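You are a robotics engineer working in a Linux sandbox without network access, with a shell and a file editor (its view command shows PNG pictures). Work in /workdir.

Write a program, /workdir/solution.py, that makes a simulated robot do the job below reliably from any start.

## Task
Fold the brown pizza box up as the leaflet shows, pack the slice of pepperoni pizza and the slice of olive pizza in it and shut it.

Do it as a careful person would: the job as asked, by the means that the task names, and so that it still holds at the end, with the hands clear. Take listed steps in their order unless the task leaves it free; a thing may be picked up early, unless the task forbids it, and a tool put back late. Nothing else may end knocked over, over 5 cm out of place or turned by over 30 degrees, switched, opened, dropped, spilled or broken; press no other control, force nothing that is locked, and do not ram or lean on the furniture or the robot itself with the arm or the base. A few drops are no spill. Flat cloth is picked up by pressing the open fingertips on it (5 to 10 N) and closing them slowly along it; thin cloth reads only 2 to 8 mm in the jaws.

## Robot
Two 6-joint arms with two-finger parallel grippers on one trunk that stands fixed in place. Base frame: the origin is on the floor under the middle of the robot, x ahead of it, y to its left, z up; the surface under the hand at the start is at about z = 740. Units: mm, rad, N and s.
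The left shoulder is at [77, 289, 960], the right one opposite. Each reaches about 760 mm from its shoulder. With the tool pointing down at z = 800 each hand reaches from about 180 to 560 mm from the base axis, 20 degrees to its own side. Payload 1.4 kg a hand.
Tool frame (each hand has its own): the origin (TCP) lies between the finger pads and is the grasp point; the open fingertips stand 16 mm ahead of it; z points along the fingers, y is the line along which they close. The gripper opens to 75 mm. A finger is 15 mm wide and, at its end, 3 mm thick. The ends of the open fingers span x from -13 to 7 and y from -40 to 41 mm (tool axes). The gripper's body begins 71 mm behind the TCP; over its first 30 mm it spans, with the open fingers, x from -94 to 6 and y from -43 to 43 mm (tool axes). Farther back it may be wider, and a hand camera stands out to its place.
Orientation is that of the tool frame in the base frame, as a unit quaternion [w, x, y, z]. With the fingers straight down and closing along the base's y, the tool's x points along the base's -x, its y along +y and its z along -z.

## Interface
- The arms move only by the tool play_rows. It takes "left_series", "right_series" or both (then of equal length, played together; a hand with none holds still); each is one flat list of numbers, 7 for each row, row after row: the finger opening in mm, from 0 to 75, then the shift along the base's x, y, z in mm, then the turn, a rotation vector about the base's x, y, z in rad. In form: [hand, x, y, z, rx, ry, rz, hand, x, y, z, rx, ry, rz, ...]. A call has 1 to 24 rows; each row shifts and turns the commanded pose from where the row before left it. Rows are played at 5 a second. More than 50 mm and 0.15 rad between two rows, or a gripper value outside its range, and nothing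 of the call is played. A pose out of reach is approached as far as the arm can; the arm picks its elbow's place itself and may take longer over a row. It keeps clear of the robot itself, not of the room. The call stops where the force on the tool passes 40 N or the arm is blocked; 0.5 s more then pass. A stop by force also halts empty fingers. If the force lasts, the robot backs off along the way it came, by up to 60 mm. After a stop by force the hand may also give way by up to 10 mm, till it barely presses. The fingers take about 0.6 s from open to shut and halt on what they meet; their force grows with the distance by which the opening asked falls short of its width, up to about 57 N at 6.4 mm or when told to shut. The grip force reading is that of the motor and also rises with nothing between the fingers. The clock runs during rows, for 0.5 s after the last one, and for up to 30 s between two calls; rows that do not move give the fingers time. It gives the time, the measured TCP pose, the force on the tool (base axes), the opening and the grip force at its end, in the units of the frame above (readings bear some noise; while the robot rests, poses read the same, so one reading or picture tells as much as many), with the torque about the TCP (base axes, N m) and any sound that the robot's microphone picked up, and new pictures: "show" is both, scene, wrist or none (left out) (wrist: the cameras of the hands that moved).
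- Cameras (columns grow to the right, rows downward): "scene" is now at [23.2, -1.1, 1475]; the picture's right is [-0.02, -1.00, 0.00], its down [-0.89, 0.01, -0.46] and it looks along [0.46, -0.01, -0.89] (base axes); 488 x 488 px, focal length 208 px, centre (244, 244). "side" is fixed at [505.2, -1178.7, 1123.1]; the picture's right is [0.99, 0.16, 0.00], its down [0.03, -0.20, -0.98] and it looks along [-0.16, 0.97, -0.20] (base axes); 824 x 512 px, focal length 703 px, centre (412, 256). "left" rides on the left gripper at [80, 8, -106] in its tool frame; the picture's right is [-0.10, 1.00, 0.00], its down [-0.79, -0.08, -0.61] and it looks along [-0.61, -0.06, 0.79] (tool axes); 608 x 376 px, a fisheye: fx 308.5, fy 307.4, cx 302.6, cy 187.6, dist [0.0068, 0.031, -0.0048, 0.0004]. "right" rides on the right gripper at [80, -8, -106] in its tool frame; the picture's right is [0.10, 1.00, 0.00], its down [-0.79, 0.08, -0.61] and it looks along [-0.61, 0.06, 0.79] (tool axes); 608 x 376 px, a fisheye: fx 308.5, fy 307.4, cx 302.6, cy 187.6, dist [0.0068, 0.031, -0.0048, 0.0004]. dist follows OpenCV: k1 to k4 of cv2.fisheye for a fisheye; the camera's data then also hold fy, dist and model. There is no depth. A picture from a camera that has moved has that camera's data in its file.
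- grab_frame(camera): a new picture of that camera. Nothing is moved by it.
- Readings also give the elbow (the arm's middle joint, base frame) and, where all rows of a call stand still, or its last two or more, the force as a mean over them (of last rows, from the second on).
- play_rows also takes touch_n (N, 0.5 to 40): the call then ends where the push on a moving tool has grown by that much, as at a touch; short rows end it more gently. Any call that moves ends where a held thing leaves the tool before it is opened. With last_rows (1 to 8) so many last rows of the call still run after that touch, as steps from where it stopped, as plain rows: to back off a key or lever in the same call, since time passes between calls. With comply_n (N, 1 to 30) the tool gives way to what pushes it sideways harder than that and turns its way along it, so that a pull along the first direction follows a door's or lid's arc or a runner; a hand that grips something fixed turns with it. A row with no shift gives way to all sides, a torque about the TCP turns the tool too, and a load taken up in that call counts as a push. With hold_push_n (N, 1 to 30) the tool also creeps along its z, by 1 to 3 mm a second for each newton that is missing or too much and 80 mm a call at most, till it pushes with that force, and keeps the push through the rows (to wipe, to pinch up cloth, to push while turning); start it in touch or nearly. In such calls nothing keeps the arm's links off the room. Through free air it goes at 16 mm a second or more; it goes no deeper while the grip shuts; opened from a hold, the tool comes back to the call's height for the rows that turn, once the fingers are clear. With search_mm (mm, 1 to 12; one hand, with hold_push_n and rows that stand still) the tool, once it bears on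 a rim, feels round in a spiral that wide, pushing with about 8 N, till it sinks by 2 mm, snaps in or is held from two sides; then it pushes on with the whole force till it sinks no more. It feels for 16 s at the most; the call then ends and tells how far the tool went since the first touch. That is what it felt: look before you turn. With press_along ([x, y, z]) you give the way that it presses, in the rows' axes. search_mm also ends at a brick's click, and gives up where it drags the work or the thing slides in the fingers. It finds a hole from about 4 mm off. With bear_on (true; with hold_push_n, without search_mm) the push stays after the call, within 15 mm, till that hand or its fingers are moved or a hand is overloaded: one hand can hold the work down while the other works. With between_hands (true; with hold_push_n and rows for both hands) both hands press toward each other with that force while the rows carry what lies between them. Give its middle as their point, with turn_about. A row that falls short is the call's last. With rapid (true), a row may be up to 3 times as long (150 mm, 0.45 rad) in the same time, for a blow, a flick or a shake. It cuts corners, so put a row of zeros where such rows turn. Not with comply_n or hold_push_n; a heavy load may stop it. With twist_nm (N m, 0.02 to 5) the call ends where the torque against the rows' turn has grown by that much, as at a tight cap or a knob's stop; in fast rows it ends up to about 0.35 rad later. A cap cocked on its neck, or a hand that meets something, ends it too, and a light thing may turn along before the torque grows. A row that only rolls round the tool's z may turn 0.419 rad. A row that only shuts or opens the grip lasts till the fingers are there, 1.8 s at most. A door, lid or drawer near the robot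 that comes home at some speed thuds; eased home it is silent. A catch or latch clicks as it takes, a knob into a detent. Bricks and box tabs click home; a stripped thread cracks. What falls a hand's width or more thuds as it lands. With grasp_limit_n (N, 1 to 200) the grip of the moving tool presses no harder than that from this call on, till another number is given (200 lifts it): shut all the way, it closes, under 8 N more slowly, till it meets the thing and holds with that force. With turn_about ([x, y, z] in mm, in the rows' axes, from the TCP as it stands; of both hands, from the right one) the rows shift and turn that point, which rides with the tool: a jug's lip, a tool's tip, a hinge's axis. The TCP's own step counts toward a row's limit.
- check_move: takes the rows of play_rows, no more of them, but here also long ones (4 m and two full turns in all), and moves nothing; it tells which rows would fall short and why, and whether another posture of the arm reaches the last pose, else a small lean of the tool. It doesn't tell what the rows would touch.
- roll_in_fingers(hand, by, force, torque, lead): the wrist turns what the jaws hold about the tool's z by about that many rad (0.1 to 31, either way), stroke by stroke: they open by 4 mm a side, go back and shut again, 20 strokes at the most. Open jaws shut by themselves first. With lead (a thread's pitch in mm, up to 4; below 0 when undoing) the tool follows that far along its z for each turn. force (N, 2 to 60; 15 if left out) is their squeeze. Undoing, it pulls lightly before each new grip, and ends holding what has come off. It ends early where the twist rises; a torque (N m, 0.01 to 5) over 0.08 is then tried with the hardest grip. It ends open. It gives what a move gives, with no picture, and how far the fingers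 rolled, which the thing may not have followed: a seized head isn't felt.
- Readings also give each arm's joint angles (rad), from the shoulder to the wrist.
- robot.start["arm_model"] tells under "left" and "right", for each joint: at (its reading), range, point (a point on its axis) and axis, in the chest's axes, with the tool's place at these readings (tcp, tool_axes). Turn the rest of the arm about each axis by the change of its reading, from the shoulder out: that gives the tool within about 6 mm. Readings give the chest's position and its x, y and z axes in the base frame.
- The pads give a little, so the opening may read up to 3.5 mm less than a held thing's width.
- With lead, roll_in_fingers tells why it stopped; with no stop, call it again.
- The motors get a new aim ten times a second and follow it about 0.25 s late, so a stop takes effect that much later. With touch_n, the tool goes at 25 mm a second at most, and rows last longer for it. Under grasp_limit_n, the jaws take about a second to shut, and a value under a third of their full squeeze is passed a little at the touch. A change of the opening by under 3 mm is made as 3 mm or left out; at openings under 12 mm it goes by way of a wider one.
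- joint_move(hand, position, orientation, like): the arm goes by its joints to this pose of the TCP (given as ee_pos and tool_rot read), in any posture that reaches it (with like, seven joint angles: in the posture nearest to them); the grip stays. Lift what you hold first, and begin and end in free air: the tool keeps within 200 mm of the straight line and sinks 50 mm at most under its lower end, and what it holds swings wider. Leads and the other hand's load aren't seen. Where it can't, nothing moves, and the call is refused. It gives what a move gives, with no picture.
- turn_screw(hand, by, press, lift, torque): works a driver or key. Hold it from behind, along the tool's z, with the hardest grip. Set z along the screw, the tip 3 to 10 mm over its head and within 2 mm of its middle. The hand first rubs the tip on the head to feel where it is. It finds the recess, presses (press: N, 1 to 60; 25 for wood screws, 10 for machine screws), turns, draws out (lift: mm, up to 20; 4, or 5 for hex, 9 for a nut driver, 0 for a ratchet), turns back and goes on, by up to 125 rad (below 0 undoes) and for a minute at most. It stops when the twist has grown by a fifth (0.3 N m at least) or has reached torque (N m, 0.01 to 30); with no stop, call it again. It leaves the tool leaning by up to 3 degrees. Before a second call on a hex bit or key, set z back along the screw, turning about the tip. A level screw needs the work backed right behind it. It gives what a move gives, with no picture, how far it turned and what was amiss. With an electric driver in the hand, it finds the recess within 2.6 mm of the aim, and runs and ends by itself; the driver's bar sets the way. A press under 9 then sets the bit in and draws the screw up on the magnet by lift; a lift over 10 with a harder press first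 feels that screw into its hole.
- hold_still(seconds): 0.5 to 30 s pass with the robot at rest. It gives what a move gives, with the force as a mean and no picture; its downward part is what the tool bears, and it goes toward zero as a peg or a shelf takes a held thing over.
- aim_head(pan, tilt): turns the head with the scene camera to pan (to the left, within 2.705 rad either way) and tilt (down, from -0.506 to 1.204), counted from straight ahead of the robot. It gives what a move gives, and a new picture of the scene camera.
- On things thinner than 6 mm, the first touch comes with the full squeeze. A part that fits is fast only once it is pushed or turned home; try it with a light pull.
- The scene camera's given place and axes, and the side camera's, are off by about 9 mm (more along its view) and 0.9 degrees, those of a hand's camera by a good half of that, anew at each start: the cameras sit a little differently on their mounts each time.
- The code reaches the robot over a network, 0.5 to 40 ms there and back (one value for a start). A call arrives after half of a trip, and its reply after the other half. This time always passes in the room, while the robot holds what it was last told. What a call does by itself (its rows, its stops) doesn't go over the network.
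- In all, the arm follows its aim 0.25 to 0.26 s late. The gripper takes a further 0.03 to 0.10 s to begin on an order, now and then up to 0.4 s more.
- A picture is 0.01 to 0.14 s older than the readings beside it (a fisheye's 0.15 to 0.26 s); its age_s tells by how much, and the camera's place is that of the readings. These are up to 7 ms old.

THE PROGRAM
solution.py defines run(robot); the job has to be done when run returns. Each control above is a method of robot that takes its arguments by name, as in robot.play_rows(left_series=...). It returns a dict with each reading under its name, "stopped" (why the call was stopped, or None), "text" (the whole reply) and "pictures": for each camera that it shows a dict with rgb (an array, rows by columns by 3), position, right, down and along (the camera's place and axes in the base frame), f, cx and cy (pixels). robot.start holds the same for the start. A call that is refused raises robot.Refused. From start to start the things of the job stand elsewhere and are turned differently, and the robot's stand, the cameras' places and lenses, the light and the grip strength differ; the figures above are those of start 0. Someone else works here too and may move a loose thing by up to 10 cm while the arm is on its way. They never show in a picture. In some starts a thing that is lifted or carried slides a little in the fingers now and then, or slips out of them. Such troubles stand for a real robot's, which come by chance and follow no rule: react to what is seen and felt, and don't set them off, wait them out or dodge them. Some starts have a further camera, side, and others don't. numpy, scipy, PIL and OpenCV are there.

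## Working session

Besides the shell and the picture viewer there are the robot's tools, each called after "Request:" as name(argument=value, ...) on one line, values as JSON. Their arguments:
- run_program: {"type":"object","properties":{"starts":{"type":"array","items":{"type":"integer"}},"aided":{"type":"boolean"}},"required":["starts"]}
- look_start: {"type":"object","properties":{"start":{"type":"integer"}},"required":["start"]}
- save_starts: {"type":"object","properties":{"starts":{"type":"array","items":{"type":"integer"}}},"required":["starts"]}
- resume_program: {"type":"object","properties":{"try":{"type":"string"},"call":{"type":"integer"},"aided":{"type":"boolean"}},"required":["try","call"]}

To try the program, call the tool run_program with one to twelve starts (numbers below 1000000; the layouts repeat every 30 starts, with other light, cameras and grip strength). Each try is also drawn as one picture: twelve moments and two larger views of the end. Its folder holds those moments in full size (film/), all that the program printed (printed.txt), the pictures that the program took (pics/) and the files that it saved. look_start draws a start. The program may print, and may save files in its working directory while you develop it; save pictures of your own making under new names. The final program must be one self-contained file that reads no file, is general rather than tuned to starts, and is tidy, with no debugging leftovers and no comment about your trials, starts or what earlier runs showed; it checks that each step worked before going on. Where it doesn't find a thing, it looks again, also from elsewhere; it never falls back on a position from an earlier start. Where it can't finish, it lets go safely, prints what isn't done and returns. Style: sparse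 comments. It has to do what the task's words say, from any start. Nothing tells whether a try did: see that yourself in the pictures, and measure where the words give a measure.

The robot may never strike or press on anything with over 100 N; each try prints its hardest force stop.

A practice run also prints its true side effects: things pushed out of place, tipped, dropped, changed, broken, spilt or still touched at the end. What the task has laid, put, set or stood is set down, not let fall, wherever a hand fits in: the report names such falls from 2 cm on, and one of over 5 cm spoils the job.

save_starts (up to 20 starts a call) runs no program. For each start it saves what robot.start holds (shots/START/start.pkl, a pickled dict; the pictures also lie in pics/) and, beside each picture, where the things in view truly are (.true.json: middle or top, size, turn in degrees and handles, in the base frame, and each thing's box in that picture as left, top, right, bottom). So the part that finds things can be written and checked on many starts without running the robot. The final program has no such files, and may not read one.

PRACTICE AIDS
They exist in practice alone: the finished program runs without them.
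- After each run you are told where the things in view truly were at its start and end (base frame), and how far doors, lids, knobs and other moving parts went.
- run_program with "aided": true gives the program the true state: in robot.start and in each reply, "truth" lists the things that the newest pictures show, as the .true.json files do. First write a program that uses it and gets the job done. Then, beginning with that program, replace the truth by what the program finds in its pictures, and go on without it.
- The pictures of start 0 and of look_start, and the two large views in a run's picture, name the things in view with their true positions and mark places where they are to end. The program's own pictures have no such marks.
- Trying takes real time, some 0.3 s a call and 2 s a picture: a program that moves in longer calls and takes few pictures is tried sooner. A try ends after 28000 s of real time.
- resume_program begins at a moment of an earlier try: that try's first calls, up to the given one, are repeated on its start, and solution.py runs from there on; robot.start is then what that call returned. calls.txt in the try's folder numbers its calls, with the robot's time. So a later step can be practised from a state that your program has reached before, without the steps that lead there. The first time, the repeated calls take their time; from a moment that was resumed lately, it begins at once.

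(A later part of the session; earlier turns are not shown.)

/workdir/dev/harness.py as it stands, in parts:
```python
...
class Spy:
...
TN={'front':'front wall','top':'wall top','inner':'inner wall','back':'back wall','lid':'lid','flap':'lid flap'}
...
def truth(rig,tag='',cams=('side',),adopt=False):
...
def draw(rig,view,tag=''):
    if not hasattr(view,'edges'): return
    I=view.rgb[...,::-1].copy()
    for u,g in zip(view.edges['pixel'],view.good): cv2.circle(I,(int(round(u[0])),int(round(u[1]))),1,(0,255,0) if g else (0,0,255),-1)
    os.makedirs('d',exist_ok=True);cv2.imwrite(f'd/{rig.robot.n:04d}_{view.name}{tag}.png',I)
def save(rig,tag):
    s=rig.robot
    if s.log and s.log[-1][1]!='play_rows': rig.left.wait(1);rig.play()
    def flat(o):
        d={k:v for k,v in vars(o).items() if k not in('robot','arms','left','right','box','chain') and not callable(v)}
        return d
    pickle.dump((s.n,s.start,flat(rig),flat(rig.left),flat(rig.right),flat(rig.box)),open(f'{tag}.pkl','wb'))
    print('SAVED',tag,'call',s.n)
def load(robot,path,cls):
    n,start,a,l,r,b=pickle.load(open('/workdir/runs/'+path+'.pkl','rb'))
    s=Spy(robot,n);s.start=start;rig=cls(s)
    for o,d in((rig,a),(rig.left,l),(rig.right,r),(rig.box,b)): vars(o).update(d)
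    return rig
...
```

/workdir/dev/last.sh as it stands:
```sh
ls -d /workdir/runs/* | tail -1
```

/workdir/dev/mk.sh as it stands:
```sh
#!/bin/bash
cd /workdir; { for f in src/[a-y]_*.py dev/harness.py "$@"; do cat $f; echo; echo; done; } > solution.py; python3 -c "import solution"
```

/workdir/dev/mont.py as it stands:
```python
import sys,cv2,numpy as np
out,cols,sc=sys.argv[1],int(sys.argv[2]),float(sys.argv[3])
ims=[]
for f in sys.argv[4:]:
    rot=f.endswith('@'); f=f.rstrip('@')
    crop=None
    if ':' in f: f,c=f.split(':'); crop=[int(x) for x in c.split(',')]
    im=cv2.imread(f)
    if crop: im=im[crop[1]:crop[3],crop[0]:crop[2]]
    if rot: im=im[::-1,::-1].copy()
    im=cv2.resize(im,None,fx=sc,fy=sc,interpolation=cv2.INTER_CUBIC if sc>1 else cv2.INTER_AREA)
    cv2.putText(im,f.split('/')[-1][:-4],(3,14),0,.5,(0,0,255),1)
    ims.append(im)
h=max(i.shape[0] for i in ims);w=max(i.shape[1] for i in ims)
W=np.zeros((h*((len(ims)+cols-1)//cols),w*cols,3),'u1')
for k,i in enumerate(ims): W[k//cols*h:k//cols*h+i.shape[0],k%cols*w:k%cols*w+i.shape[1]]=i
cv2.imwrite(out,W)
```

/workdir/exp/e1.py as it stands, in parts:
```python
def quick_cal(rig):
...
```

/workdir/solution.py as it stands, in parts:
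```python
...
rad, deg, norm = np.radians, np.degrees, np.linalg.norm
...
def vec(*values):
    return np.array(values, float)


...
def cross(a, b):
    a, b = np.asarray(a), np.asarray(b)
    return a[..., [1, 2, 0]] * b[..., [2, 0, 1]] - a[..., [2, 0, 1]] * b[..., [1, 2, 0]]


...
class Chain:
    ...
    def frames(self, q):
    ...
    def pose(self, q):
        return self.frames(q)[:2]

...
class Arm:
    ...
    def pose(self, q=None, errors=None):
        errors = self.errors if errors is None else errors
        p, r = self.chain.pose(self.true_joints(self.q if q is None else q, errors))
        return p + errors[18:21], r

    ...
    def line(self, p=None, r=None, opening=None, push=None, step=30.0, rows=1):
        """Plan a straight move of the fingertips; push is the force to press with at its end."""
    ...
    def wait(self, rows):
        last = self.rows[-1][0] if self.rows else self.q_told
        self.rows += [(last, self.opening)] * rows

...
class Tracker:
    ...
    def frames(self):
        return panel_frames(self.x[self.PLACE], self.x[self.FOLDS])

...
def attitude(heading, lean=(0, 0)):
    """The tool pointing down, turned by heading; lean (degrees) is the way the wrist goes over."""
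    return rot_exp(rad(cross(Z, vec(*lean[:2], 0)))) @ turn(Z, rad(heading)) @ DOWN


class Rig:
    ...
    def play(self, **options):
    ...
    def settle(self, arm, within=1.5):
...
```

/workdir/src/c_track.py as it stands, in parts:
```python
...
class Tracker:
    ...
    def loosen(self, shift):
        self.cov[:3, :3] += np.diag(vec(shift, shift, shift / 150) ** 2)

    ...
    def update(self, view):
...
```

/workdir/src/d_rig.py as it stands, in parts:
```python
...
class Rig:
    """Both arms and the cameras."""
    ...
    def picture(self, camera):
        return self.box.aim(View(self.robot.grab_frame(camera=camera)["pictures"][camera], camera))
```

View /workdir/dev/m.png

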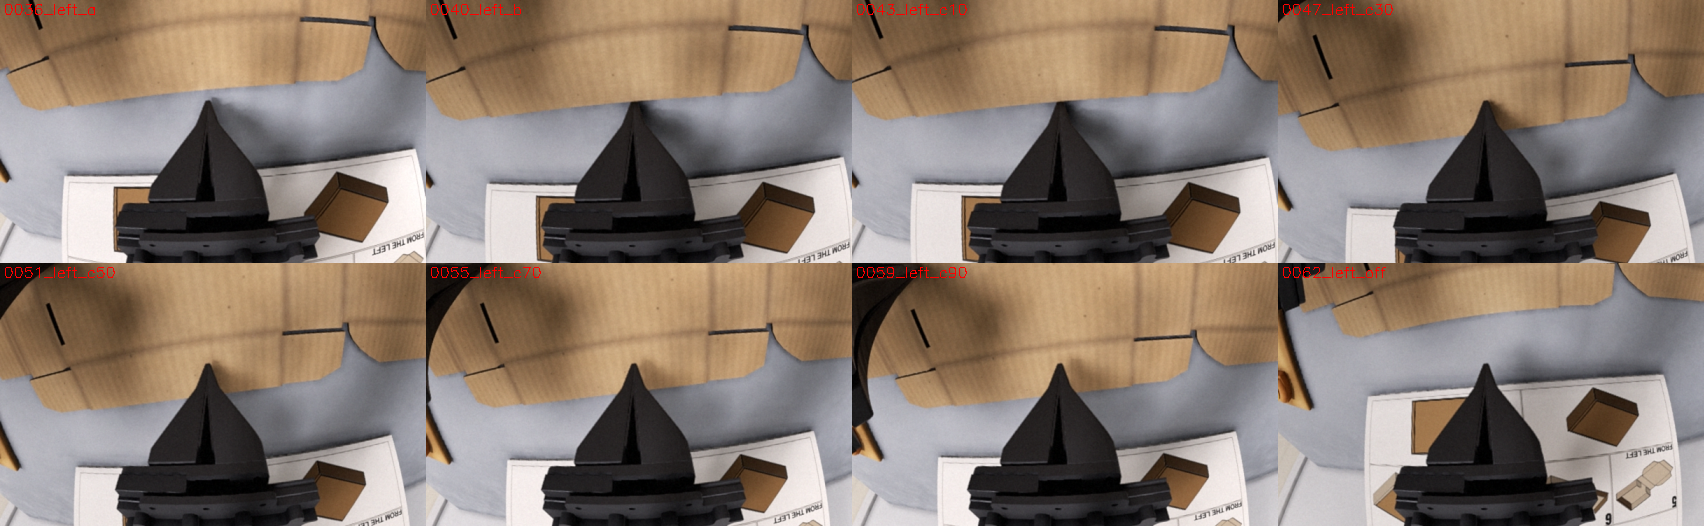

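```bash
cd /workdir
cat >> dev/harness.py <<'E'
import builtins
def print(*a,**k):
    with open('log.txt','a') as f: builtins.print(*a,file=f)
def rep(rig,a,tag=''):
    o,B=rig.box.frames()['base'];p,r=a.pose();z=-(B.T@r)[:,2]
    print('  ',a.side[0],tag,B.T@(p-o),'plan',B.T@(a.pose(a.q_plan)[0]-o),'lean',deg(np.arcsin(z[:2])),'F',B.T@a.force,'w',a.width,rig.robot.last.get(a.side+'_grip_force'))
E
cat > exp/e2.py <<'E'
def run(robot):
    rig=load(robot,'006_start26/cal',Rig)
    o,B=rig.box.frames()['base'];L,R=rig.left,rig.right
    R.line(o+B@vec(-20,-40,15),B@attitude(90,(0,-30)),75);rig.settle(R)
    R.line(o+B@vec(-20,-40,4),step=5);R.line(push=(0,0,-10),rows=2);R.wait(2);rig.play();rep(rig,R)
    save(rig,'held')
    A=B@attitude(-90,(15,0))
    off=-A[:,1]*37.5*np.sign(A[:,1]@B[:,0])
    P=lambda *v:o+B@vec(*v)+off
    L.line(P(143,50,100),A,75);L.line(P(143,50,12),step=20);rig.settle(L);rep(rig,L,'above')
    truth(rig,'a',('left','side'))
    L.line(P(143,50,-1.4),step=5);L.line(push=(0,0,-1));L.wait(2);rig.play();rep(rig,L,'down')
    L.line(P(135,50,-1.4),step=3);L.line(push=B@vec(-4,0,-1),rows=3);L.wait(2);rig.play();rep(rig,L,'in')
    truth(rig,'b',('left','side'))
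    for a in range(10,100,10):
        d=vec(np.cos(rad(a)),0,np.sin(rad(a)))
        L.line(P(*(vec(86.5,50,-1.4)+48.2*d)),push=B@(-3*d+1*cross(d,Y)),rows=2);rig.play();rep(rig,L,a)
        if a%20==10: truth(rig,f'c{a}',('left','side'))
    L.line(P(130,50,90),push=(0,0,0));rig.play();truth(rig,'off',('left','side'))
    L.wait(20);rig.play();truth(rig,'off2')
E
dev/mk.sh exp/e2.py
```

```text
(no output)
```

Request:
resume_program(try="006_start26", call=20, aided=true)

```text
start 26: the program ran to its end; ended at 69 s after 39 calls; force stops 0; side effects: pizza box is still touched; picture: runs/007_start26/film.png
truly, at the start (base frame, mm): brown pizza box middle [371.0, 133.0, 741.0], turned -3.0 degrees; slice of pepperoni pizza middle [511.0, -207.0, 761.0], turned -36.0 degrees; brown pizza box inside top [372.0, 135.0, 743.0], turned -3.0 degrees; slice of olive pizza middle [414.0, -161.0, 761.0], turned 146.0 degrees; brown pizza box left side middle [261.0, 139.0, 741.0], turned to 0.0 degrees (shut 90.0, open 0.0); brown pizza box left back ear middle [266.0, 254.0, 741.0], turned to 0.0 degrees (shut 90.0, open 0.0); brown pizza box left front ear middle [256.0, 21.0, 741.0], turned to -0.0 degrees (shut 90.0, open 0.0); brown pizza box back wall middle [377.0, 249.0, 741.0], turned to -0.0 degrees (shut 90.0, open 0.0); brown pizza box front wall middle [366.0, 18.0, 741.0], turned to -0.0 degrees (shut 90.0, open 0.0); brown pizza box wall top middle [365.0, -10.0, 741.0], turned to -0.0 degrees (shut 90.0, open 0.0); brown pizza box right side middle [482.0, 128.0, 741.0], turned to 0.0 degrees (shut 90.0, open 0.0); brown pizza box inner wall middle [364.0, -36.0, 741.0], turned to 0.0 degrees (shut 90.0, open 0.0); brown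 pizza box right back ear middle [487.0, 243.0, 741.0], turned to 0.0 degrees (shut 90.0, open 0.0); brown pizza box right front ear middle [476.0, 11.0, 741.0], turned to -0.0 degrees (shut 90.0, open 0.0); brown pizza box left lid wing middle [281.0, 367.0, 741.0], turned to 0.0 degrees (shut 90.0, open 0.0); brown pizza box lid middle [382.0, 359.0, 741.0], turned to 0.0 degrees (shut 90.0, open 0.0)
truly, at the end (base frame, mm): brown pizza box middle [371.0, 134.0, 741.0], turned -3.0 degrees; slice of pepperoni pizza middle [511.0, -207.0, 761.0], turned -36.0 degrees; brown pizza box inside top [372.0, 135.0, 743.0], turned -3.0 degrees; slice of olive pizza middle [414.0, -161.0, 761.0], turned 146.0 degrees; brown pizza box front wall middle [366.0, 18.0, 741.0], turned to 0.0 degrees (shut 90.0, open 0.0); brown pizza box wall top middle [365.0, -9.0, 742.0], turned to -0.0 degrees (shut 90.0, open 0.0); brown pizza box right back ear middle [487.0, 244.0, 742.0], turned to 0.0 degrees (shut 90.0, open 0.0); brown pizza box right side middle [482.0, 129.0, 742.0], turned to 0.5 degrees (shut 90.0, open 0.0); brown pizza box left side middle [261.0, 139.0, 741.0], turned to 0.0 degrees (shut 90.0, open 0.0); brown pizza box left front ear middle [256.0, 21.0, 741.0], turned to 0.0 degrees (shut 90.0, open 0.0); brown pizza box inner wall middle [364.0, -36.0, 742.0], turned to -0.0 degrees (shut 90.0, open 0.0); brown pizza box right front ear middle [476.0, 11.0, 742.0], turned to -0.0 degrees (shut 90.0, open 0.0); brown pizza box back wall middle [377.0, 249.0, 741.0], turned to 0.0 degrees (shut 90.0, open 0.0); brown pizza box left back ear middle [266.0, 254.0, 741.0], turned to 0.0 degrees (shut 90.0, open 0.0); brown pizza box right lid wing middle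 [483.0, 358.0, 741.0], turned to -0.0 degrees (shut 90.0, open 0.0); pizza box leaflet middle [693.0, 175.0, 873.0], turned -92.0 degrees
truly, parts that move: brown pizza box left side turns from 90 (shut) to 0 (open) degrees: 0 at the start, 0 to 0 on the way, 0 at the end; brown pizza box left back ear turns from 90 (shut) to 0 (open) degrees: 0 at the start, 0 to 0 on the way, 0 at the end; brown pizza box left front ear turns from 90 (shut) to 0 (open) degrees: -0 at the start, -0 to -0 on the way, 0 at the end; brown pizza box back wall turns from 90 (shut) to 0 (open) degrees: -0 at the start, -0 to -0 on the way, 0 at the end; brown pizza box front wall turns from 90 (shut) to 0 (open) degrees: -0 at the start, -0 to -0 on the way, 0 at the end; brown pizza box wall top turns from 90 (shut) to 0 (open) degrees: -0 at the start, -0 to -0 on the way, -0 at the end; brown pizza box right side turns from 90 (shut) to 0 (open) degrees: 0 at the start, 0 to 2.8 on the way, 0.5 at the end; brown pizza box inner wall turns from 90 (shut) to 0 (open) degrees: 0 at the start, 0 to 0 on the way, -0 at the end
```

```bash
cd /workdir && D=$(dev/last.sh); echo $D; cat $D/log.txt; tail -1 $D/calls.txt; python3 dev/mont.py dev/m.png 4 .6 $(ls $D/v/*left*)
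```

```text
/workdir/runs/007_start26
   r  [-23.9 -42.9   3.2] plan [-20.3 -39.8   4. ] lean [  0.6 -29.4] F [ 0.2 -1.4 14.8] w 74.9 0.1
SAVED held call 25
   l above [107.   49.9  22.4] plan [108.   49.8  21.7] lean [8.6 1.2] F [-2.6  0.5  0.7] w 74.9 0.0
T 31 50s a: box [371.0, 133.0, 741.0] -3.0 t0 lid? flap? w-?
   l down [103.3  50.7   7.4] plan [106.8  50.    8.3] lean [8.7 0.9] F [0.2 0.  3.6] w 74.9 0.0
   l in [93.6 51.3  7.7] plan [98.8 50.   8.3] lean [9.  0.9] F [ 4.6 -1.   0.8] w 74.9 0.1
T 35 54s b: box [371.0, 133.0, 741.0] -3.0 t0 flap? w-?
   l 10 [94.4 51.   9.8] plan [97.7 50.  16.7] lean [8.7 1. ] F [ 4.7 -1.  -3. ] w 74.9 0.1
T 38 55s c10: box [371.0, 134.0, 741.0] -3.0 t0 flap? s+=3 w-?
   l 20 [90.1 53.  17.1] plan [95.6 50.  24.8] lean [9.4 0.5] F [ 5.7  0.5 -3. ] w 74.5 0.0
   l 30 [89.1 54.4 19.5] plan [92.  50.  32.4] lean [9.3 0.1] F [ 6.5 -0.1 -3.4] w 74.5 0.0
T 42 57s c30: box [371.0, 134.0, 741.0] -3.0 t0 flap? w-?
  [43] left hand out of reach, approached as far as the arm can row 2 (row 2: the arm would meet the other arm; short by 4.0 mm and 0.0 rad)
   l 40 [88.4 54.6 19.1] plan [87.2 50.  39.3] lean [9.4 0.1] F [ 6.3 -0.6 -4. ] w 74.5 0.0
   l 50 [87.4 55.  19.3] plan [80.8 50.2 45.3] lean [9.6 0. ] F [ 5.3 -0.3 -2.5] w 74.5 0.0
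T 46 59s c50: box [371.0, 134.0, 741.0] -3.0 t0 flap? w-?
  [47] left hand out of reach, approached as far as the arm can row 2 (row 2: the arm would meet the other arm; short by 3.0 mm and 0.0 rad)
   l 60 [87.5 55.  19.3] plan [74.4 50.  50. ] lean [9.6 0. ] F [ 6.2 -0.4 -2.7] w 74.5 0.0
  [48] left hand out of reach, approached as far as the arm can row 1 (row 1: the arm would meet the other arm; short by 3.0 mm and 0.0 rad)
   l 70 [87.5 55.  19.3] plan [66.7 50.  53.6] lean [9.6 0. ] F [ 6.6  0.8 -3.7] w 74.5 0.1
T 50 61s c70: box [371.0, 134.0, 741.0] -3.0 t0 flap? w-?
   l 80 [87.5 55.  19.3] plan [58.6 50.  55.8] lean [9.6 0. ] F [ 7.   0.  -3.5] w 74.5 0.2
   l 90 [87.5 55.  19.3] plan [50.2 50.  56.5] lean [9.6 0. ] F [ 7.  -0.8 -3.5] w 74.5 0.1
T 54 63s c90: box [371.0, 134.0, 741.0] -3.0 t0 flap? w-?
  [55] left hand out of reach, approached as far as the arm can row 3 (row 3: joint 4 at its end (1 is at the shoulder); short by 13.0 mm and 0.0 rad)
T 57 64s off: box [371.0, 134.0, 741.0] -3.0 t0 lid? flap? w-?
T 59 69s off2: box [371.0, 134.0, 741.0] -3.0 t0 lid? flap? w-?
59 68.9 s grab_frame
```

View /workdir/dev/m.png

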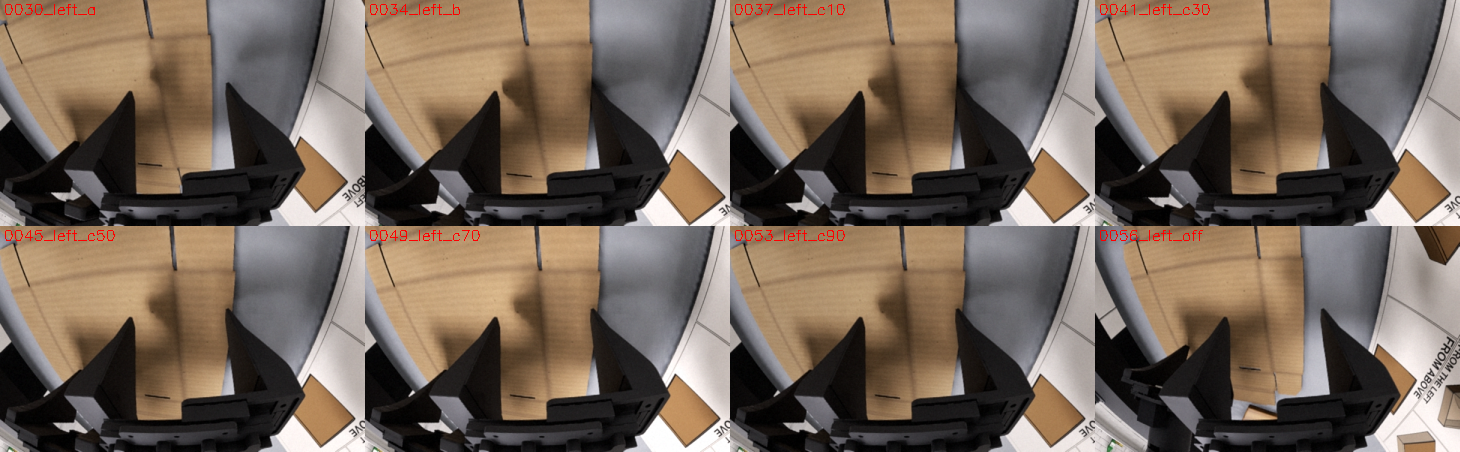

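```bash
cd /workdir && sed -n '1,/if arm is L: L.line/p' exp/e1.py > exp/qc.py && cat > exp/e3.py <<'E'
def run(robot):
    rig=Rig(Spy(robot));quick_cal(rig)
    o,B=rig.box.frames()['base'];L,R=rig.left,rig.right
    R.line(o+B@vec(100,-170,60),B@attitude(90,(0,-50)),75);rig.settle(R)
    save(rig,'cal')
    def put(roll,w,pa,**k):
        A=B@attitude(-90,(-roll,0));y=A[:,1]*np.sign(A[:,1]@B[:,0])
        L.line(o+B@vec(*pa)+y*(w/2+1),A,w,**k)
    put(0,75,(68,30,100));put(0,75,(68,30,12));rig.settle(L);rep(rig,L,'above')
    put(0,75,(68,30,0),step=5);L.line(push=(0,0,-10),rows=2);L.wait(2);rig.play(grasp_limit_n=10);rep(rig,L,'down')
    truth(rig,'a',('left','right'))
    put(-2,60,(70,30,0),rows=3);L.wait(3);rig.play();rep(rig,L,'shut')
    truth(rig,'b',('left','right'))
    for a in (5,10,15,20): put(a,55,(70,30,0))
    rig.play();rep(rig,L,a);truth(rig,'c',('left','right'))
    for a in (25,30,35,40): put(a,48,(70,30,0))
    rig.play();rep(rig,L,a);truth(rig,'d',('left','right'))
    put(40,75,(70,30,0),rows=3);L.wait(3);rig.play();truth(rig,'e',('left','right'))
    L.wait(20);rig.play();truth(rig,'f',('left','right'))
E
dev/mk.sh exp/qc.py exp/e3.py
```

```text
(no output)
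```

Request:
run_program(starts=[22], aided=true)

```text
start 22: the program ran to its end; ended at 58 s after 43 calls; force stops 0; side effects: pizza box is still touched; picture: runs/008_start22/film.png
truly, at the start (base frame, mm): brown pizza box middle [331.0, 124.0, 741.0], turned 3.0 degrees; slice of pepperoni pizza middle [505.0, -343.0, 761.0], turned -105.0 degrees; brown pizza box inside top [330.0, 125.0, 743.0], turned 3.0 degrees; slice of olive pizza middle [513.0, -236.0, 761.0], turned 77.0 degrees; brown pizza box front wall middle [336.0, 8.0, 741.0], turned to -0.0 degrees (shut 90.0, open 0.0); brown pizza box left side middle [220.0, 119.0, 741.0], turned to 0.0 degrees (shut 90.0, open 0.0); brown pizza box wall top middle [337.0, -19.0, 741.0], turned to -0.0 degrees (shut 90.0, open 0.0); brown pizza box left front ear middle [225.0, 1.0, 741.0], turned to -0.0 degrees (shut 90.0, open 0.0); brown pizza box right side middle [441.0, 129.0, 741.0], turned to 0.0 degrees (shut 90.0, open 0.0); wooden serving board middle [509.0, -290.0, 746.0], turned -5.0 degrees; brown pizza box inner wall middle [338.0, -46.0, 741.0], turned to 0.0 degrees (shut 90.0, open 0.0); brown pizza box back wall middle [325.0, 239.0, 741.0], turned to -0.0 degrees (shut 90.0, open 0.0); brown pizza box right front ear middle [446.0, 11.0, 741.0], turned to -0.0 degrees (shut 90.0, open 0.0); brown pizza box left back ear middle [215.0, 234.0, 741.0], turned to 0.0 degrees (shut 90.0, open 0.0); brown pizza box right back ear middle [436.0, 244.0, 741.0], turned to 0.0 degrees (shut 90.0, open 0.0); brown pizza box lid middle [320.0, 350.0, 741.0], turned to 0.0 degrees (shut 90.0, open 0.0)
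truly, at the end (base frame, mm): brown pizza box middle [332.0, 123.0, 741.0], turned 3.0 degrees; slice of pepperoni pizza middle [505.0, -343.0, 761.0], turned -105.0 degrees; brown pizza box inside top [332.0, 125.0, 743.0], turned 3.0 degrees; slice of olive pizza middle [513.0, -236.0, 761.0], turned 77.0 degrees; brown pizza box right side middle [443.0, 129.0, 742.0], turned to 0.0 degrees (shut 90.0, open 0.0); brown pizza box right back ear middle [437.0, 244.0, 742.0], turned to 0.0 degrees (shut 90.0, open 0.0); brown pizza box right front ear middle [448.0, 11.0, 742.0], turned to 0.0 degrees (shut 90.0, open 0.0); brown pizza box inner wall middle [340.0, -47.0, 742.0], turned to -0.0 degrees (shut 90.0, open 0.0); brown pizza box wall top middle [339.0, -20.0, 742.0], turned to -0.0 degrees (shut 90.0, open 0.0); brown pizza box back wall middle [327.0, 239.0, 742.0], turned to 0.0 degrees (shut 90.0, open 0.0); brown pizza box front wall middle [338.0, 8.0, 742.0], turned to 0.0 degrees (shut 90.0, open 0.0); brown pizza box left side middle [222.0, 118.0, 742.0], turned to 0.0 degrees (shut 90.0, open 0.0); brown pizza box right lid wing middle [422.0, 357.0, 742.0], turned to 0.0 degrees (shut 90.0, open 0.0); brown pizza box left back ear middle [217.0, 233.0, 742.0], turned to 0.0 degrees (shut 90.0, open 0.0); brown pizza box lid middle [322.0, 349.0, 742.0], turned to -0.0 degrees (shut 90.0, open 0.0); brown pizza box left front ear middle [227.0, 1.0, 742.0], turned to 0.0 degrees (shut 90.0, open 0.0)
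truly, parts that move: brown pizza box front wall turns from 90 (shut) to 0 (open) degrees: -0 at the start, -0 to -0 on the way, 0 at the end; brown pizza box left side turns from 90 (shut) to 0 (open) degrees: 0 at the start, 0 to 0 on the way, 0 at the end; brown pizza box wall top turns from 90 (shut) to 0 (open) degrees: -0 at the start, -0 to -0 on the way, -0 at the end; brown pizza box left front ear turns from 90 (shut) to 0 (open) degrees: -0 at the start, -0 to -0 on the way, 0 at the end; brown pizza box right side turns from 90 (shut) to 0 (open) degrees: 0 at the start, 0 to 0 on the way, 0 at the end; brown pizza box inner wall turns from 90 (shut) to 0 (open) degrees: 0 at the start, 0 to 0 on the way, -0 at the end; brown pizza box back wall turns from 90 (shut) to 0 (open) degrees: -0 at the start, -0 to -0 on the way, 0 at the end; brown pizza box right front ear turns from 90 (shut) to 0 (open) degrees: -0 at the start, -0 to -0 on the way, 0 at the end
```

```bash
cd /workdir && D=$(dev/last.sh); echo $D; cat $D/log.txt | cut -c1-150; python3 dev/mont.py dev/m.png 4 .6 $(ls $D/v/*)
```

```text
/workdir/runs/008_start22
left True 0.99 [-0.2  0.3 -2.7] [  6.2 -22.3  16.7 -28.7   2.3   9.3] [-1.2  0.4 -1.9  4.6 -3.3  4.8]
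left True 0.91 [-1.6  2.7 -1.4] [  4.7 -16.3  22.9 -38.7   3.2  -0.9] [-2.7 -0.2  2.4  5.1 -3.2  4.9]
left True 0.85 [ 0.7 -1.4 -0.7] [  7.2 -16.8  26.1 -39.8   5.2   0.1] [-2.5  0.3  3.   5.  -2.9  4.9]
left True 0.95 [-3.5  3.5 -3. ] [  3.2 -14.4  28.9 -46.9   2.9  -8. ] [-3.2 -0.1  4.4  5.3 -3.2  4.8]
left True 0.77 [-4.8 -0.1 -2.7] [  7.3  -9.8  18.  -45.7   7.2  -5.4] [-5.4  0.8  3.   5.3 -2.8  4.8]
right True 0.88 [ 0.4 -3.  -3.7] [ 10.6  -0.3  -2.7   2.7   5.4 -35.5] [-0.   0.2  0.3  3.3  1.4 -0.4]
right True 0.87 [ 0.3 -0.7 -0.9] [ 10.6  -6.    8.2 -10.   15.  -31.2] [-0.6  0.1  0.8  2.7 -0.1 -0.6]
right True 0.78 [-1.6 -2.3 -3. ] [ 10.5  -5.8   5.4  -5.8  15.4 -36.2] [-0.8  0.8  0.   2.7 -0.2 -0.7]
right False 0.5 [ 1.1 -1.3 -2.3] [ 10.2 -11.9   9.   -5.3  16.9 -33. ] [ 0.1  1.4 -1.4  2.6 -0.2 -0.9]
SAVED cal call 21
   l above [104.4  28.2  12. ] plan [106.9  27.5  11.6] lean [0.5 0. ] F [-0.8  1.6  0.3] w 74.9 0.0
   l down [102.7  28.3   2.4] plan [106.5  30.    0. ] lean [0.7 0. ] F [ 1.1 -1.4 15.9] w 74.9 0.1
T 28 47s a: box [331.0, 124.0, 741.0] 3.0 t0 flap? w-?
   l shut [100.3  27.3   1. ] plan [100.9  30.   -1.1] lean [ 2.2 -0. ] F [-1.4 -0.3 13.8] w 64.3 7.2
T 31 49s b: box [331.0, 124.0, 741.0] 3.0 t0 flap? w-?
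   l 20 [92.9 29.1 13.2] plan [96.8 30.   9.7] lean [-18.8   0.5] F [ 0.1 -1.1 14.3] w 57.1 0.1
T 34 50s c: box [331.0, 123.0, 741.0] 3.0 t0 flap? w-?
   l 40 [85.  31.4 18.5] plan [89.1 30.  16. ] lean [-39.9  -0.6] F [-5.7 -1.4 20. ] w 48.5 0.1
T 37 52s d: box [332.0, 123.0, 741.0] 3.0 t0 flap? w-?
T 40 54s e: box [332.0, 123.0, 741.0] 3.0 t0 flap? w-?
T 43 58s f: box [332.0, 123.0, 741.0] 3.0 t0 flap? w-?
```

View /workdir/dev/m.png

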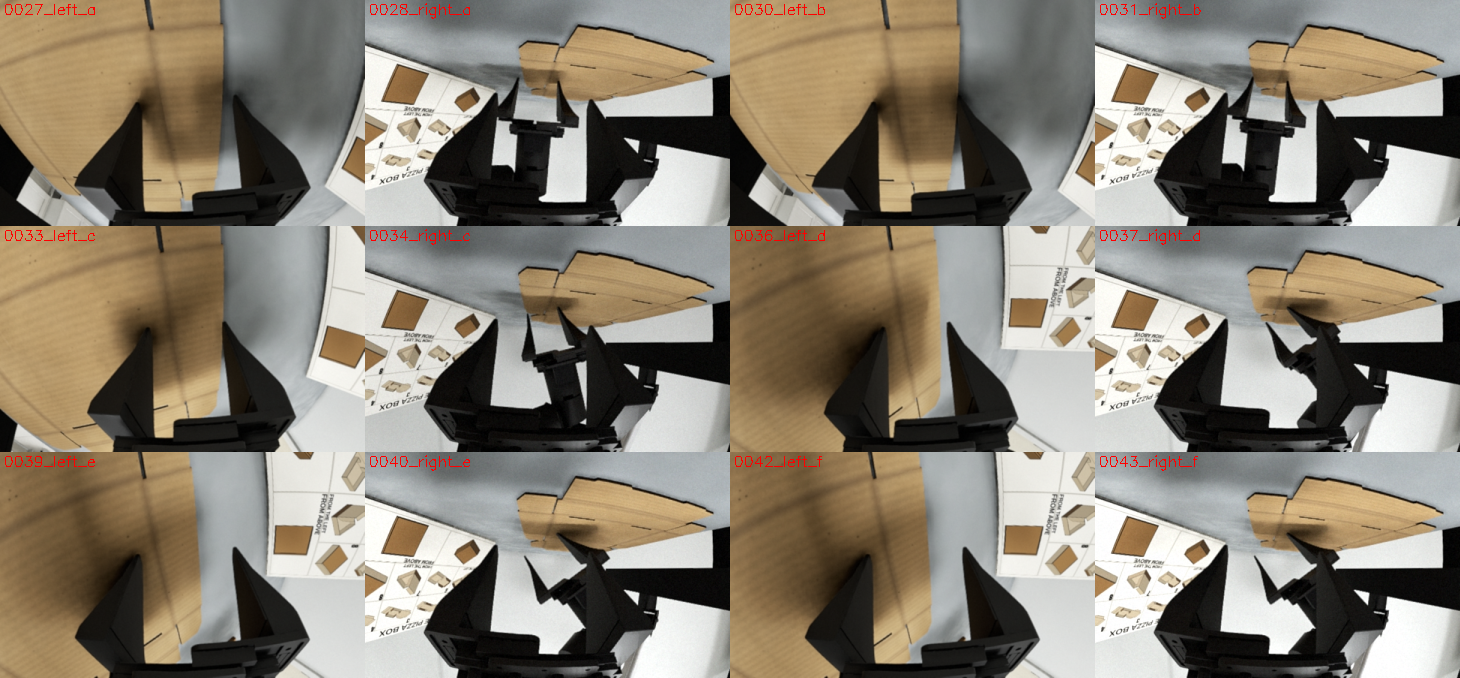

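```bash
cd /workdir && cat >> dev/harness.py <<'E'
def ang(rig,h):
    t=rig.robot.truth.get('brown pizza box '+TN[h]);return t['now'] if t and t['clock']==rig.robot.clock else None
E
cat > exp/e4.py <<'E'
def run(robot):
    rig=load(robot,'008_start22/cal',Rig)
    o,B=rig.box.frames()['base'];L,R=rig.left,rig.right
    def put(roll,w,pa,wc=None,**k):
        A=B@attitude(-90,(-roll,0));y=A[:,1]*np.sign(A[:,1]@B[:,0])
        if wc is not None: L.opening=wc
        L.line(o+B@vec(*pa)+y*(w/2+1),A,w if wc is None else wc,**k)
    for lim,N,r0,dr in((20,14,-3,1.5),(12,10,-3,4)):
        print('trial',lim,N,r0,dr)
        put(0,75,(68,30,50),push=(0,0,0));put(0,75,(68,30,12));rig.settle(L);L.wait(2);rig.play()
        rig.box.loosen(3);print(rig.box.update(rig.picture('left')));o,B=rig.box.frames()['base']
        put(r0,75,(68,30,0),step=5);L.line(push=(0,0,-1),rows=2);L.wait(2);rig.play(grasp_limit_n=lim);rep(rig,L,'down')
        put(r0,62,(71,30,0),rows=4);L.wait(3);rig.play();rep(rig,L,'shut')
        L.line(push=(0,0,-N),rows=2);put(r0,60,(71,30,0),wc=30);L.wait(3);rig.play();rep(rig,L,'press')
        truth(rig,'b',('left',))
        for i in range(1,9):
            put(r0+dr*i,L.width,(71,30,0),wc=30);rig.play();rep(rig,L,ang(rig,('side',1)))
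        truth(rig,'c',('left','right'))
        put(r0+dr*i,75,(70,30,0),rows=3);L.wait(3);rig.play();truth(rig,'e',('left',))
E
dev/mk.sh exp/e4.py
```

```text
(no output)
```

Request:
resume_program(try="008_start22", call=21, aided=true)

```text
start 22: the program ran to its end; ended at 77 s after 43 calls; force stops 0; side effects: pizza box is still touched; pizza box right side is still touched; picture: runs/009_start22/film.png
truly, at the start (base frame, mm): brown pizza box middle [331.0, 124.0, 741.0], turned 3.0 degrees; slice of pepperoni pizza middle [505.0, -343.0, 761.0], turned -105.0 degrees; brown pizza box inside top [330.0, 125.0, 743.0], turned 3.0 degrees; slice of olive pizza middle [513.0, -236.0, 761.0], turned 77.0 degrees; brown pizza box front wall middle [336.0, 8.0, 741.0], turned to -0.0 degrees (shut 90.0, open 0.0); brown pizza box left side middle [220.0, 119.0, 741.0], turned to 0.0 degrees (shut 90.0, open 0.0); brown pizza box wall top middle [337.0, -19.0, 741.0], turned to -0.0 degrees (shut 90.0, open 0.0); brown pizza box left front ear middle [225.0, 1.0, 741.0], turned to -0.0 degrees (shut 90.0, open 0.0); brown pizza box right side middle [441.0, 129.0, 741.0], turned to 0.0 degrees (shut 90.0, open 0.0); wooden serving board middle [509.0, -290.0, 746.0], turned -5.0 degrees; brown pizza box inner wall middle [338.0, -46.0, 741.0], turned to 0.0 degrees (shut 90.0, open 0.0); brown pizza box back wall middle [325.0, 239.0, 741.0], turned to -0.0 degrees (shut 90.0, open 0.0); brown pizza box right front ear middle [446.0, 11.0, 741.0], turned to -0.0 degrees (shut 90.0, open 0.0); brown pizza box left back ear middle [215.0, 234.0, 741.0], turned to 0.0 degrees (shut 90.0, open 0.0); brown pizza box right back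 ear middle [436.0, 244.0, 741.0], turned to 0.0 degrees (shut 90.0, open 0.0); brown pizza box lid middle [320.0, 350.0, 741.0], turned to 0.0 degrees (shut 90.0, open 0.0)
truly, at the end (base frame, mm): brown pizza box middle [308.0, 118.0, 741.0], turned 1.0 degrees; slice of pepperoni pizza middle [505.0, -343.0, 761.0], turned -105.0 degrees; brown pizza box inside top [308.0, 120.0, 743.0], turned 1.0 degrees; slice of olive pizza middle [513.0, -236.0, 761.0], turned 77.0 degrees; brown pizza box right side middle [419.0, 120.0, 742.0], turned to 0.1 degrees (shut 90.0, open 0.0); brown pizza box right back ear middle [416.0, 236.0, 742.0], turned to 0.1 degrees (shut 90.0, open 0.0); brown pizza box right front ear middle [421.0, 3.0, 742.0], turned to 0.1 degrees (shut 90.0, open 0.0); brown pizza box back wall middle [306.0, 234.0, 741.0], turned to 0.0 degrees (shut 90.0, open 0.0); brown pizza box inner wall middle [312.0, -52.0, 742.0], turned to -0.0 degrees (shut 90.0, open 0.0); brown pizza box wall top middle [311.0, -25.0, 742.0], turned to -0.0 degrees (shut 90.0, open 0.0); brown pizza box front wall middle [311.0, 2.0, 742.0], turned to 0.0 degrees (shut 90.0, open 0.0); brown pizza box right lid wing middle [404.0, 350.0, 742.0], turned to 0.0 degrees (shut 90.0, open 0.0); brown pizza box lid middle [304.0, 344.0, 741.0], turned to 0.0 degrees (shut 90.0, open 0.0); brown pizza box left side middle [198.0, 116.0, 742.0], turned to 0.0 degrees (shut 90.0, open 0.0); brown pizza box left back ear middle [195.0, 231.0, 742.0], turned to 0.0 degrees (shut 90.0, open 0.0); wooden serving board middle [509.0, -290.0, 746.0], turned -5.0 degrees
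truly, parts that move: brown pizza box front wall turns from 90 (shut) to 0 (open) degrees: -0 at the start, -0 to 0.1 on the way, 0 at the end; brown pizza box left side turns from 90 (shut) to 0 (open) degrees: 0 at the start, 0 to 0 on the way, 0 at the end; brown pizza box wall top turns from 90 (shut) to 0 (open) degrees: -0 at the start, -0 to -0 on the way, -0 at the end; brown pizza box left front ear turns from 90 (shut) to 0 (open) degrees: -0 at the start, -0 to 0.1 on the way, 0 at the end; brown pizza box right side turns from 90 (shut) to 0 (open) degrees: 0 at the start, 0 to 0.7 on the way, 0.1 at the end; brown pizza box inner wall turns from 90 (shut) to 0 (open) degrees: 0 at the start, 0 to 0 on the way, -0 at the end; brown pizza box back wall turns from 90 (shut) to 0 (open) degrees: -0 at the start, -0 to -0 on the way, 0 at the end; brown pizza box right front ear turns from 90 (shut) to 0 (open) degrees: -0 at the start, -0 to 0.1 on the way, 0.1 at the end
```

```bash
cd /workdir && D=$(dev/last.sh); echo $D; cat $D/log.txt | cut -c1-150 | sed 's/plan \[[^]]*\]//'; python3 dev/mont.py dev/m.png 4 .6 $(ls $D/v/*)
```

```text
/workdir/runs/009_start22
trial 20 14 -3 1.5
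0.6722408026755853
   l down [107.8  28.1   1.3]  lean [2.7 0.1] F [-2.   0.6  4.3] w 74.9 0.0
   l shut [104.3  28.5   2.9]  lean [2.6 0.5] F [ 2.3 -0.2  3.1] w 61.4 0.0
   l press [107.8  26.6   3. ]  lean [1.2 1.1] F [ 2.  -0.  13.6] w 41.0 8.0
T 30 51s b: box [327.0, 123.0, 741.0] 2.0 t0 flap? w-?
   l -0.0 [106.7  26.4   3.3]  lean [-1.6  1.2] F [ 2.5 -0.4 13.6] w 29.5 0.1
   l -0.0 [106.2  26.6   4.5]  lean [-4.2  1.2] F [ 2.5  1.3 13.3] w 29.5 0.0
   l -0.0 [105.7  27.    5.2]  lean [-5.7  1. ] F [ 3.2  0.5 13.1] w 29.5 0.0
   l -0.0 [105.9  26.8   5.1]  lean [-6.8  1. ] F [ 2.2  0.  12.1] w 29.3 0.0
   l -0.0 [105.1  26.8   5.7]  lean [-8.5  1.1] F [ 3.9  0.8 12.9] w 29.3 0.2
   l -0.0 [105.1  27.2   6.3]  lean [-10.    1.1] F [ 3.   0.5 12. ] w 29.3 0.1
   l -0.0 [104.4  27.2   6.2]  lean [-11.1   0.9] F [ 4.   0.1 12. ] w 29.3 0.0
   l -0.0 [104.5  27.3   7.2]  lean [-12.6   1.3] F [ 3.4  0.7 11.8] w 29.3 0.1
T 40 57s c: box [326.0, 123.0, 741.0] 2.0 t0 flap? w-?
T 42 59s e: box [322.0, 122.0, 741.0] 2.0 t0 flap? be-? w-?
trial 12 10 -3 4
0.67
   l down [111.3  32.4   2.3]  lean [ 2.2 -0.3] F [-0.6  1.8  3.9] w 74.9 0.1
   l shut [106.4  32.7   3.1]  lean [ 2.4 -0.3] F [2.6 0.2 3. ] w 62.6 0.0
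   l press [105.4  31.2   3. ]  lean [2.2 0.1] F [ 2.3  0.6 10.8] w 50.4 7.2
T 52 70s b: box [319.0, 121.0, 741.0] 2.0 t0 flap? s+=1 w-?
   l -0.0 [104.2  31.2   4.9]  lean [-2.8 -0.2] F [ 1.9  0.4 11.2] w 37.9 0.1
   l -0.0 [100.8  31.5   6. ]  lean [-7. -0.] F [2.9 0.6 9.8] w 31.7 0.0
   l -0.0 [100.1  31.6   7.5]  lean [-11.7   0. ] F [3.3 0.5 9.4] w 31.4 0.0
   l -0.0 [99.2 32.1  8.1]  lean [-15.3  -0.4] F [2.5 0.7 9.4] w 31.4 0.0
   l -0.0 [99.  32.1  9.6]  lean [-19.3  -0.2] F [3.6 1.6 9.3] w 31.2 0.2
   l -0.0 [98.3 32.4 10.6]  lean [-23.1  -0.3] F [3.1 1.8 9.4] w 31.2 0.0
   l 0.0 [95.9 32.1 11.8]  lean [-27.3  -0. ] F [3.1 0.7 8.6] w 31.2 0.0
   l 0.0 [93.2 31.3 12.4]  lean [-30.7   0.1] F [2.2 0.2 8.1] w 31.2 0.2
T 62 76s c: box [314.0, 120.0, 741.0] 2.0 t0 flap? fe-? w-?
T 64 78s e: box [308.0, 118.0, 741.0] 1.0 t0 flap? fe-? w-?
```

```bash
cd /workdir
cat > exp/e5.py <<'E'
def run(robot):
    rig=load(robot,'008_start22/cal',Rig)
    o,B=rig.box.frames()['base'];L,R=rig.left,rig.right
    R.line(o+B@vec(0,-215,70),B@attitude(0,(0,-25)),40)
    L.line(o+B@vec(0,-120,60),B@attitude(-90,(0,48)),75);rig.play()
    L.line(o+B@vec(0,-120,16));rig.settle(L)
    L.line(o+B@vec(0,-120,6),step=5);L.line(push=(0,0,-16),rows=2);L.wait(2);rig.play();rep(rig,L)
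    R.line(o+B@vec(40,-180,70),B@attitude(0,(0,-25)),40);R.wait(3);rig.play()
    rig.box.loosen(3);print(rig.box.update(rig.picture('right')));o,B=rig.box.frames()['base']
    save(rig,'held')
    def tot(): 
        a=[ang(rig,h) for h in('front','top','inner')];return a
    for lean,F,da in((12,3,8),(25,3,8),(45,3,8),(25,6,8)):
        print('trial',lean,F,da)
        A=B@attitude(0,(0,-lean));P=lambda y,z:o+B@vec(0,y,z)+A[:,1]*20
        def rp(t):
            p,r=R.pose();print('  ',t,B.T@(p-r[:,1]*20-o),'F',B.T@R.force,tot())
        R.line(P(-205,30),A,push=(0,0,0));R.line(P(-200,8));rig.settle(R);rp('above')
        R.line(P(-200,-1.4),step=5);R.line(push=(0,0,-2));R.wait(2);rig.play();rp('down')
        R.line(P(-191,-1.4),step=3);R.line(push=B@vec(0,F,-2),rows=3);R.wait(2);rig.play();truth(rig,'b',('right',));rp('in')
        for a in (da,2*da,3*da):
            d=vec(0,-np.cos(rad(a)),np.sin(rad(a)))
            R.line(P(-140+51*d[1],-1.4+51*d[2]),push=B@(-F*d))
        rig.play();rp('up')
        truth(rig,'c',('right','left'))
        R.line(P(-215,20),push=(0,0,0),rows=2);rig.play();truth(rig,'d',('right',))
E
dev/mk.sh exp/e5.py
```

```text
(no output)
```

Request:
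resume_program(try="008_start22", call=21, aided=true)

```text
start 22: the program ran to its end; ended at 91 s after 56 calls; force stops 0; side effects: pizza box front is still touched; picture: runs/010_start22/film.png
truly, at the start (base frame, mm): brown pizza box middle [331.0, 124.0, 741.0], turned 3.0 degrees; slice of pepperoni pizza middle [505.0, -343.0, 761.0], turned -105.0 degrees; brown pizza box inside top [330.0, 125.0, 743.0], turned 3.0 degrees; slice of olive pizza middle [513.0, -236.0, 761.0], turned 77.0 degrees; brown pizza box front wall middle [336.0, 8.0, 741.0], turned to -0.0 degrees (shut 90.0, open 0.0); brown pizza box left side middle [220.0, 119.0, 741.0], turned to 0.0 degrees (shut 90.0, open 0.0); brown pizza box wall top middle [337.0, -19.0, 741.0], turned to -0.0 degrees (shut 90.0, open 0.0); brown pizza box left front ear middle [225.0, 1.0, 741.0], turned to -0.0 degrees (shut 90.0, open 0.0); brown pizza box right side middle [441.0, 129.0, 741.0], turned to 0.0 degrees (shut 90.0, open 0.0); wooden serving board middle [509.0, -290.0, 746.0], turned -5.0 degrees; brown pizza box inner wall middle [338.0, -46.0, 741.0], turned to 0.0 degrees (shut 90.0, open 0.0); brown pizza box back wall middle [325.0, 239.0, 741.0], turned to -0.0 degrees (shut 90.0, open 0.0); brown pizza box right front ear middle [446.0, 11.0, 741.0], turned to -0.0 degrees (shut 90.0, open 0.0); brown pizza box left back ear middle [215.0, 234.0, 741.0], turned to 0.0 degrees (shut 90.0, open 0.0); brown pizza box right back ear middle [436.0, 244.0, 741.0], turned to 0.0 degrees (shut 90.0, open 0.0); brown pizza box lid middle [320.0, 350.0, 741.0], turned to 0.0 degrees (shut 90.0, open 0.0)
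truly, at the end (base frame, mm): brown pizza box middle [330.0, 124.0, 742.0], turned 3.0 degrees; slice of pepperoni pizza middle [505.0, -343.0, 761.0], turned -105.0 degrees; brown pizza box inside top [330.0, 126.0, 743.0], turned 3.0 degrees; slice of olive pizza middle [513.0, -236.0, 761.0], turned 77.0 degrees; brown pizza box front wall middle [336.0, 8.0, 741.0], turned to -0.0 degrees (shut 90.0, open 0.0); brown pizza box wall top middle [337.0, -19.0, 741.0], turned to 0.3 degrees (shut 90.0, open 0.0); brown pizza box inner wall middle [338.0, -46.0, 742.0], turned to 0.1 degrees (shut 90.0, open 0.0); brown pizza box right front ear middle [446.0, 12.0, 742.0], turned to 0.0 degrees (shut 90.0, open 0.0); brown pizza box left front ear middle [226.0, 1.0, 742.0], turned to 0.0 degrees (shut 90.0, open 0.0); brown pizza box right side middle [441.0, 129.0, 742.0], turned to 0.0 degrees (shut 90.0, open 0.0); brown pizza box left side middle [220.0, 119.0, 742.0], turned to 0.0 degrees (shut 90.0, open 0.0); brown pizza box back wall middle [325.0, 240.0, 742.0], turned to -0.0 degrees (shut 90.0, open 0.0); brown pizza box right back ear middle [435.0, 244.0, 742.0], turned to -0.0 degrees (shut 90.0, open 0.0); brown pizza box left back ear middle [215.0, 234.0, 742.0], turned to -0.0 degrees (shut 90.0, open 0.0); wooden serving board middle [509.0, -290.0, 746.0], turned -5.0 degrees; brown pizza box lid middle [320.0, 350.0, 742.0], turned to 0.0 degrees (shut 90.0, open 0.0)
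truly, parts that move: brown pizza box front wall turns from 90 (shut) to 0 (open) degrees: -0 at the start, -0 to -0 on the way, -0 at the end; brown pizza box left side turns from 90 (shut) to 0 (open) degrees: 0 at the start, 0 to 0 on the way, 0 at the end; brown pizza box wall top turns from 90 (shut) to 0 (open) degrees: -0 at the start, -0 to 7.5 on the way, 0.3 at the end; brown pizza box left front ear turns from 90 (shut) to 0 (open) degrees: -0 at the start, -0 to -0 on the way, 0 at the end; brown pizza box right side turns from 90 (shut) to 0 (open) degrees: 0 at the start, 0 to 0 on the way, 0 at the end; brown pizza box inner wall turns from 90 (shut) to 0 (open) degrees: 0 at the start, 0 to 6.6 on the way, 0.1 at the end; brown pizza box back wall turns from 90 (shut) to 0 (open) degrees: -0 at the start, -0 to -0 on the way, -0 at the end; brown pizza box right front ear turns from 90 (shut) to 0 (open) degrees: -0 at the start, -0 to -0 on the way, 0 at the end
```

```bash
cd /workdir && D=$(dev/last.sh); echo $D; cat $D/log.txt | cut -c1-150 | sed 's/plan \[[^]]*\]//; s/ [a-z+-]*?//g'; python3 dev/mont.py dev/m.png 4 .9 $(ls $D/v/*right_[bc]* | sed 's/$/:130,40,480,260/')
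```

```text
/workdir/runs/010_start22
   l  [  -6.5 -123.1    4.2]  lean [ 1.4 49.2] F [-0.3  0.  18.6] w 74.9 0.0
0.3204819277108434
SAVED held call 30
trial 12 3 8
   above [  -2.4 -201.1    5.3] F [ 2.1  0.1 -0.3] [-0.0, 0.2, -0.0]
   down [  -1.2 -200.8   -0.3] F [ 1.5 -1.4 10. ] [-0.0, 0.2, -0.0]
T 37 59s b: box [331.0, 124.0, 742.0] 3.0 t0
   in [  -0.3 -198.8    0.6] F [-0.4 -5.1  5.4] [-0.0, 0.2, -0.0]
   up [   6.5 -176.8   20. ] F [ 1.3 -0.4 -1.9] [-0.0, 1.1, 1.1]
T 40 60s c: box [331.0, 124.0, 742.0] 3.0 t0 top=1 inner=1
T 42 61s d: box [331.0, 124.0, 742.0] 3.0 t0 top=1 inner=1
trial 25 3 8
   above [   1.6 -201.2    8.2] F [-0.7 -1.4  0.1] [-0.0, 1.1, 1.1]
   down [  -4.1 -203.6   -0.4] F [ 0.3 -2.4  7.6] [-0.0, 1.1, 1.1]
T 49 69s b: box [331.0, 124.0, 742.0] 3.0 t0 top=1 inner=1
   in [  -0.3 -195.5    0.4] F [-1.8 -4.8  5.7] [-0.0, 1.1, 1.1]
   up [   3.2 -180.6   19.3] F [ 0.1  0.5 -0.4] [-0.0, 1.0, 0.9]
T 52 70s c: box [331.0, 124.0, 742.0] 3.0 t0 top=1 inner=1
T 54 71s d: box [331.0, 124.0, 742.0] 3.0 t0 top=1 inner=1
trial 45 3 8
   above [  -1.1 -201.2    7.5] F [ 0.   0.7 -0.2] [-0.0, 1.0, 0.9]
   down [   1.4 -200.1    0.5] F [-0.2 -1.   4.7] [-0.0, 1.0, 0.9]
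T 61 79s b: box [331.0, 124.0, 742.0] 3.0 t0 top=1 inner=1
   in [   3.1 -194.8    1.2] F [-1.  -7.1  7.8] [-0.0, 1.0, 0.9]
   up [   2.5 -184.5   17.8] F [ 0.2  0.3 -0.4] [-0.0, 1.2, 1.2]
T 64 80s c: box [331.0, 124.0, 742.0] 3.0 t0 top=1 inner=1
T 66 81s d: box [331.0, 124.0, 742.0] 3.0 t0 top=1 inner=1
trial 25 6 8
   above [   0.4 -200.9    7.6] F [-1.5  0.3  0.6] [-0.0, 1.2, 1.2]
   down [  -3.3 -202.6   -0.2] F [ 0.2 -2.5  8.4] [-0.0, 1.2, 1.2]
T 72 88s b: box [330.0, 124.0, 742.0] 3.0 t0 top=1 inner=1
   in [   0.6 -189.5    1.2] F [-0.7 -7.9  8.2] [-0.0, 1.0, 1.0]
   up [   0.6 -188.9   11.3] F [ 1.2 -4.7 -2.5] [-0.0, 7.5, 6.6]
T 75 90s c: box [330.0, 124.0, 742.0] 3.0 t0 top=8 inner=7
T 77 90s d: box [330.0, 124.0, 742.0] 3.0 t0
```

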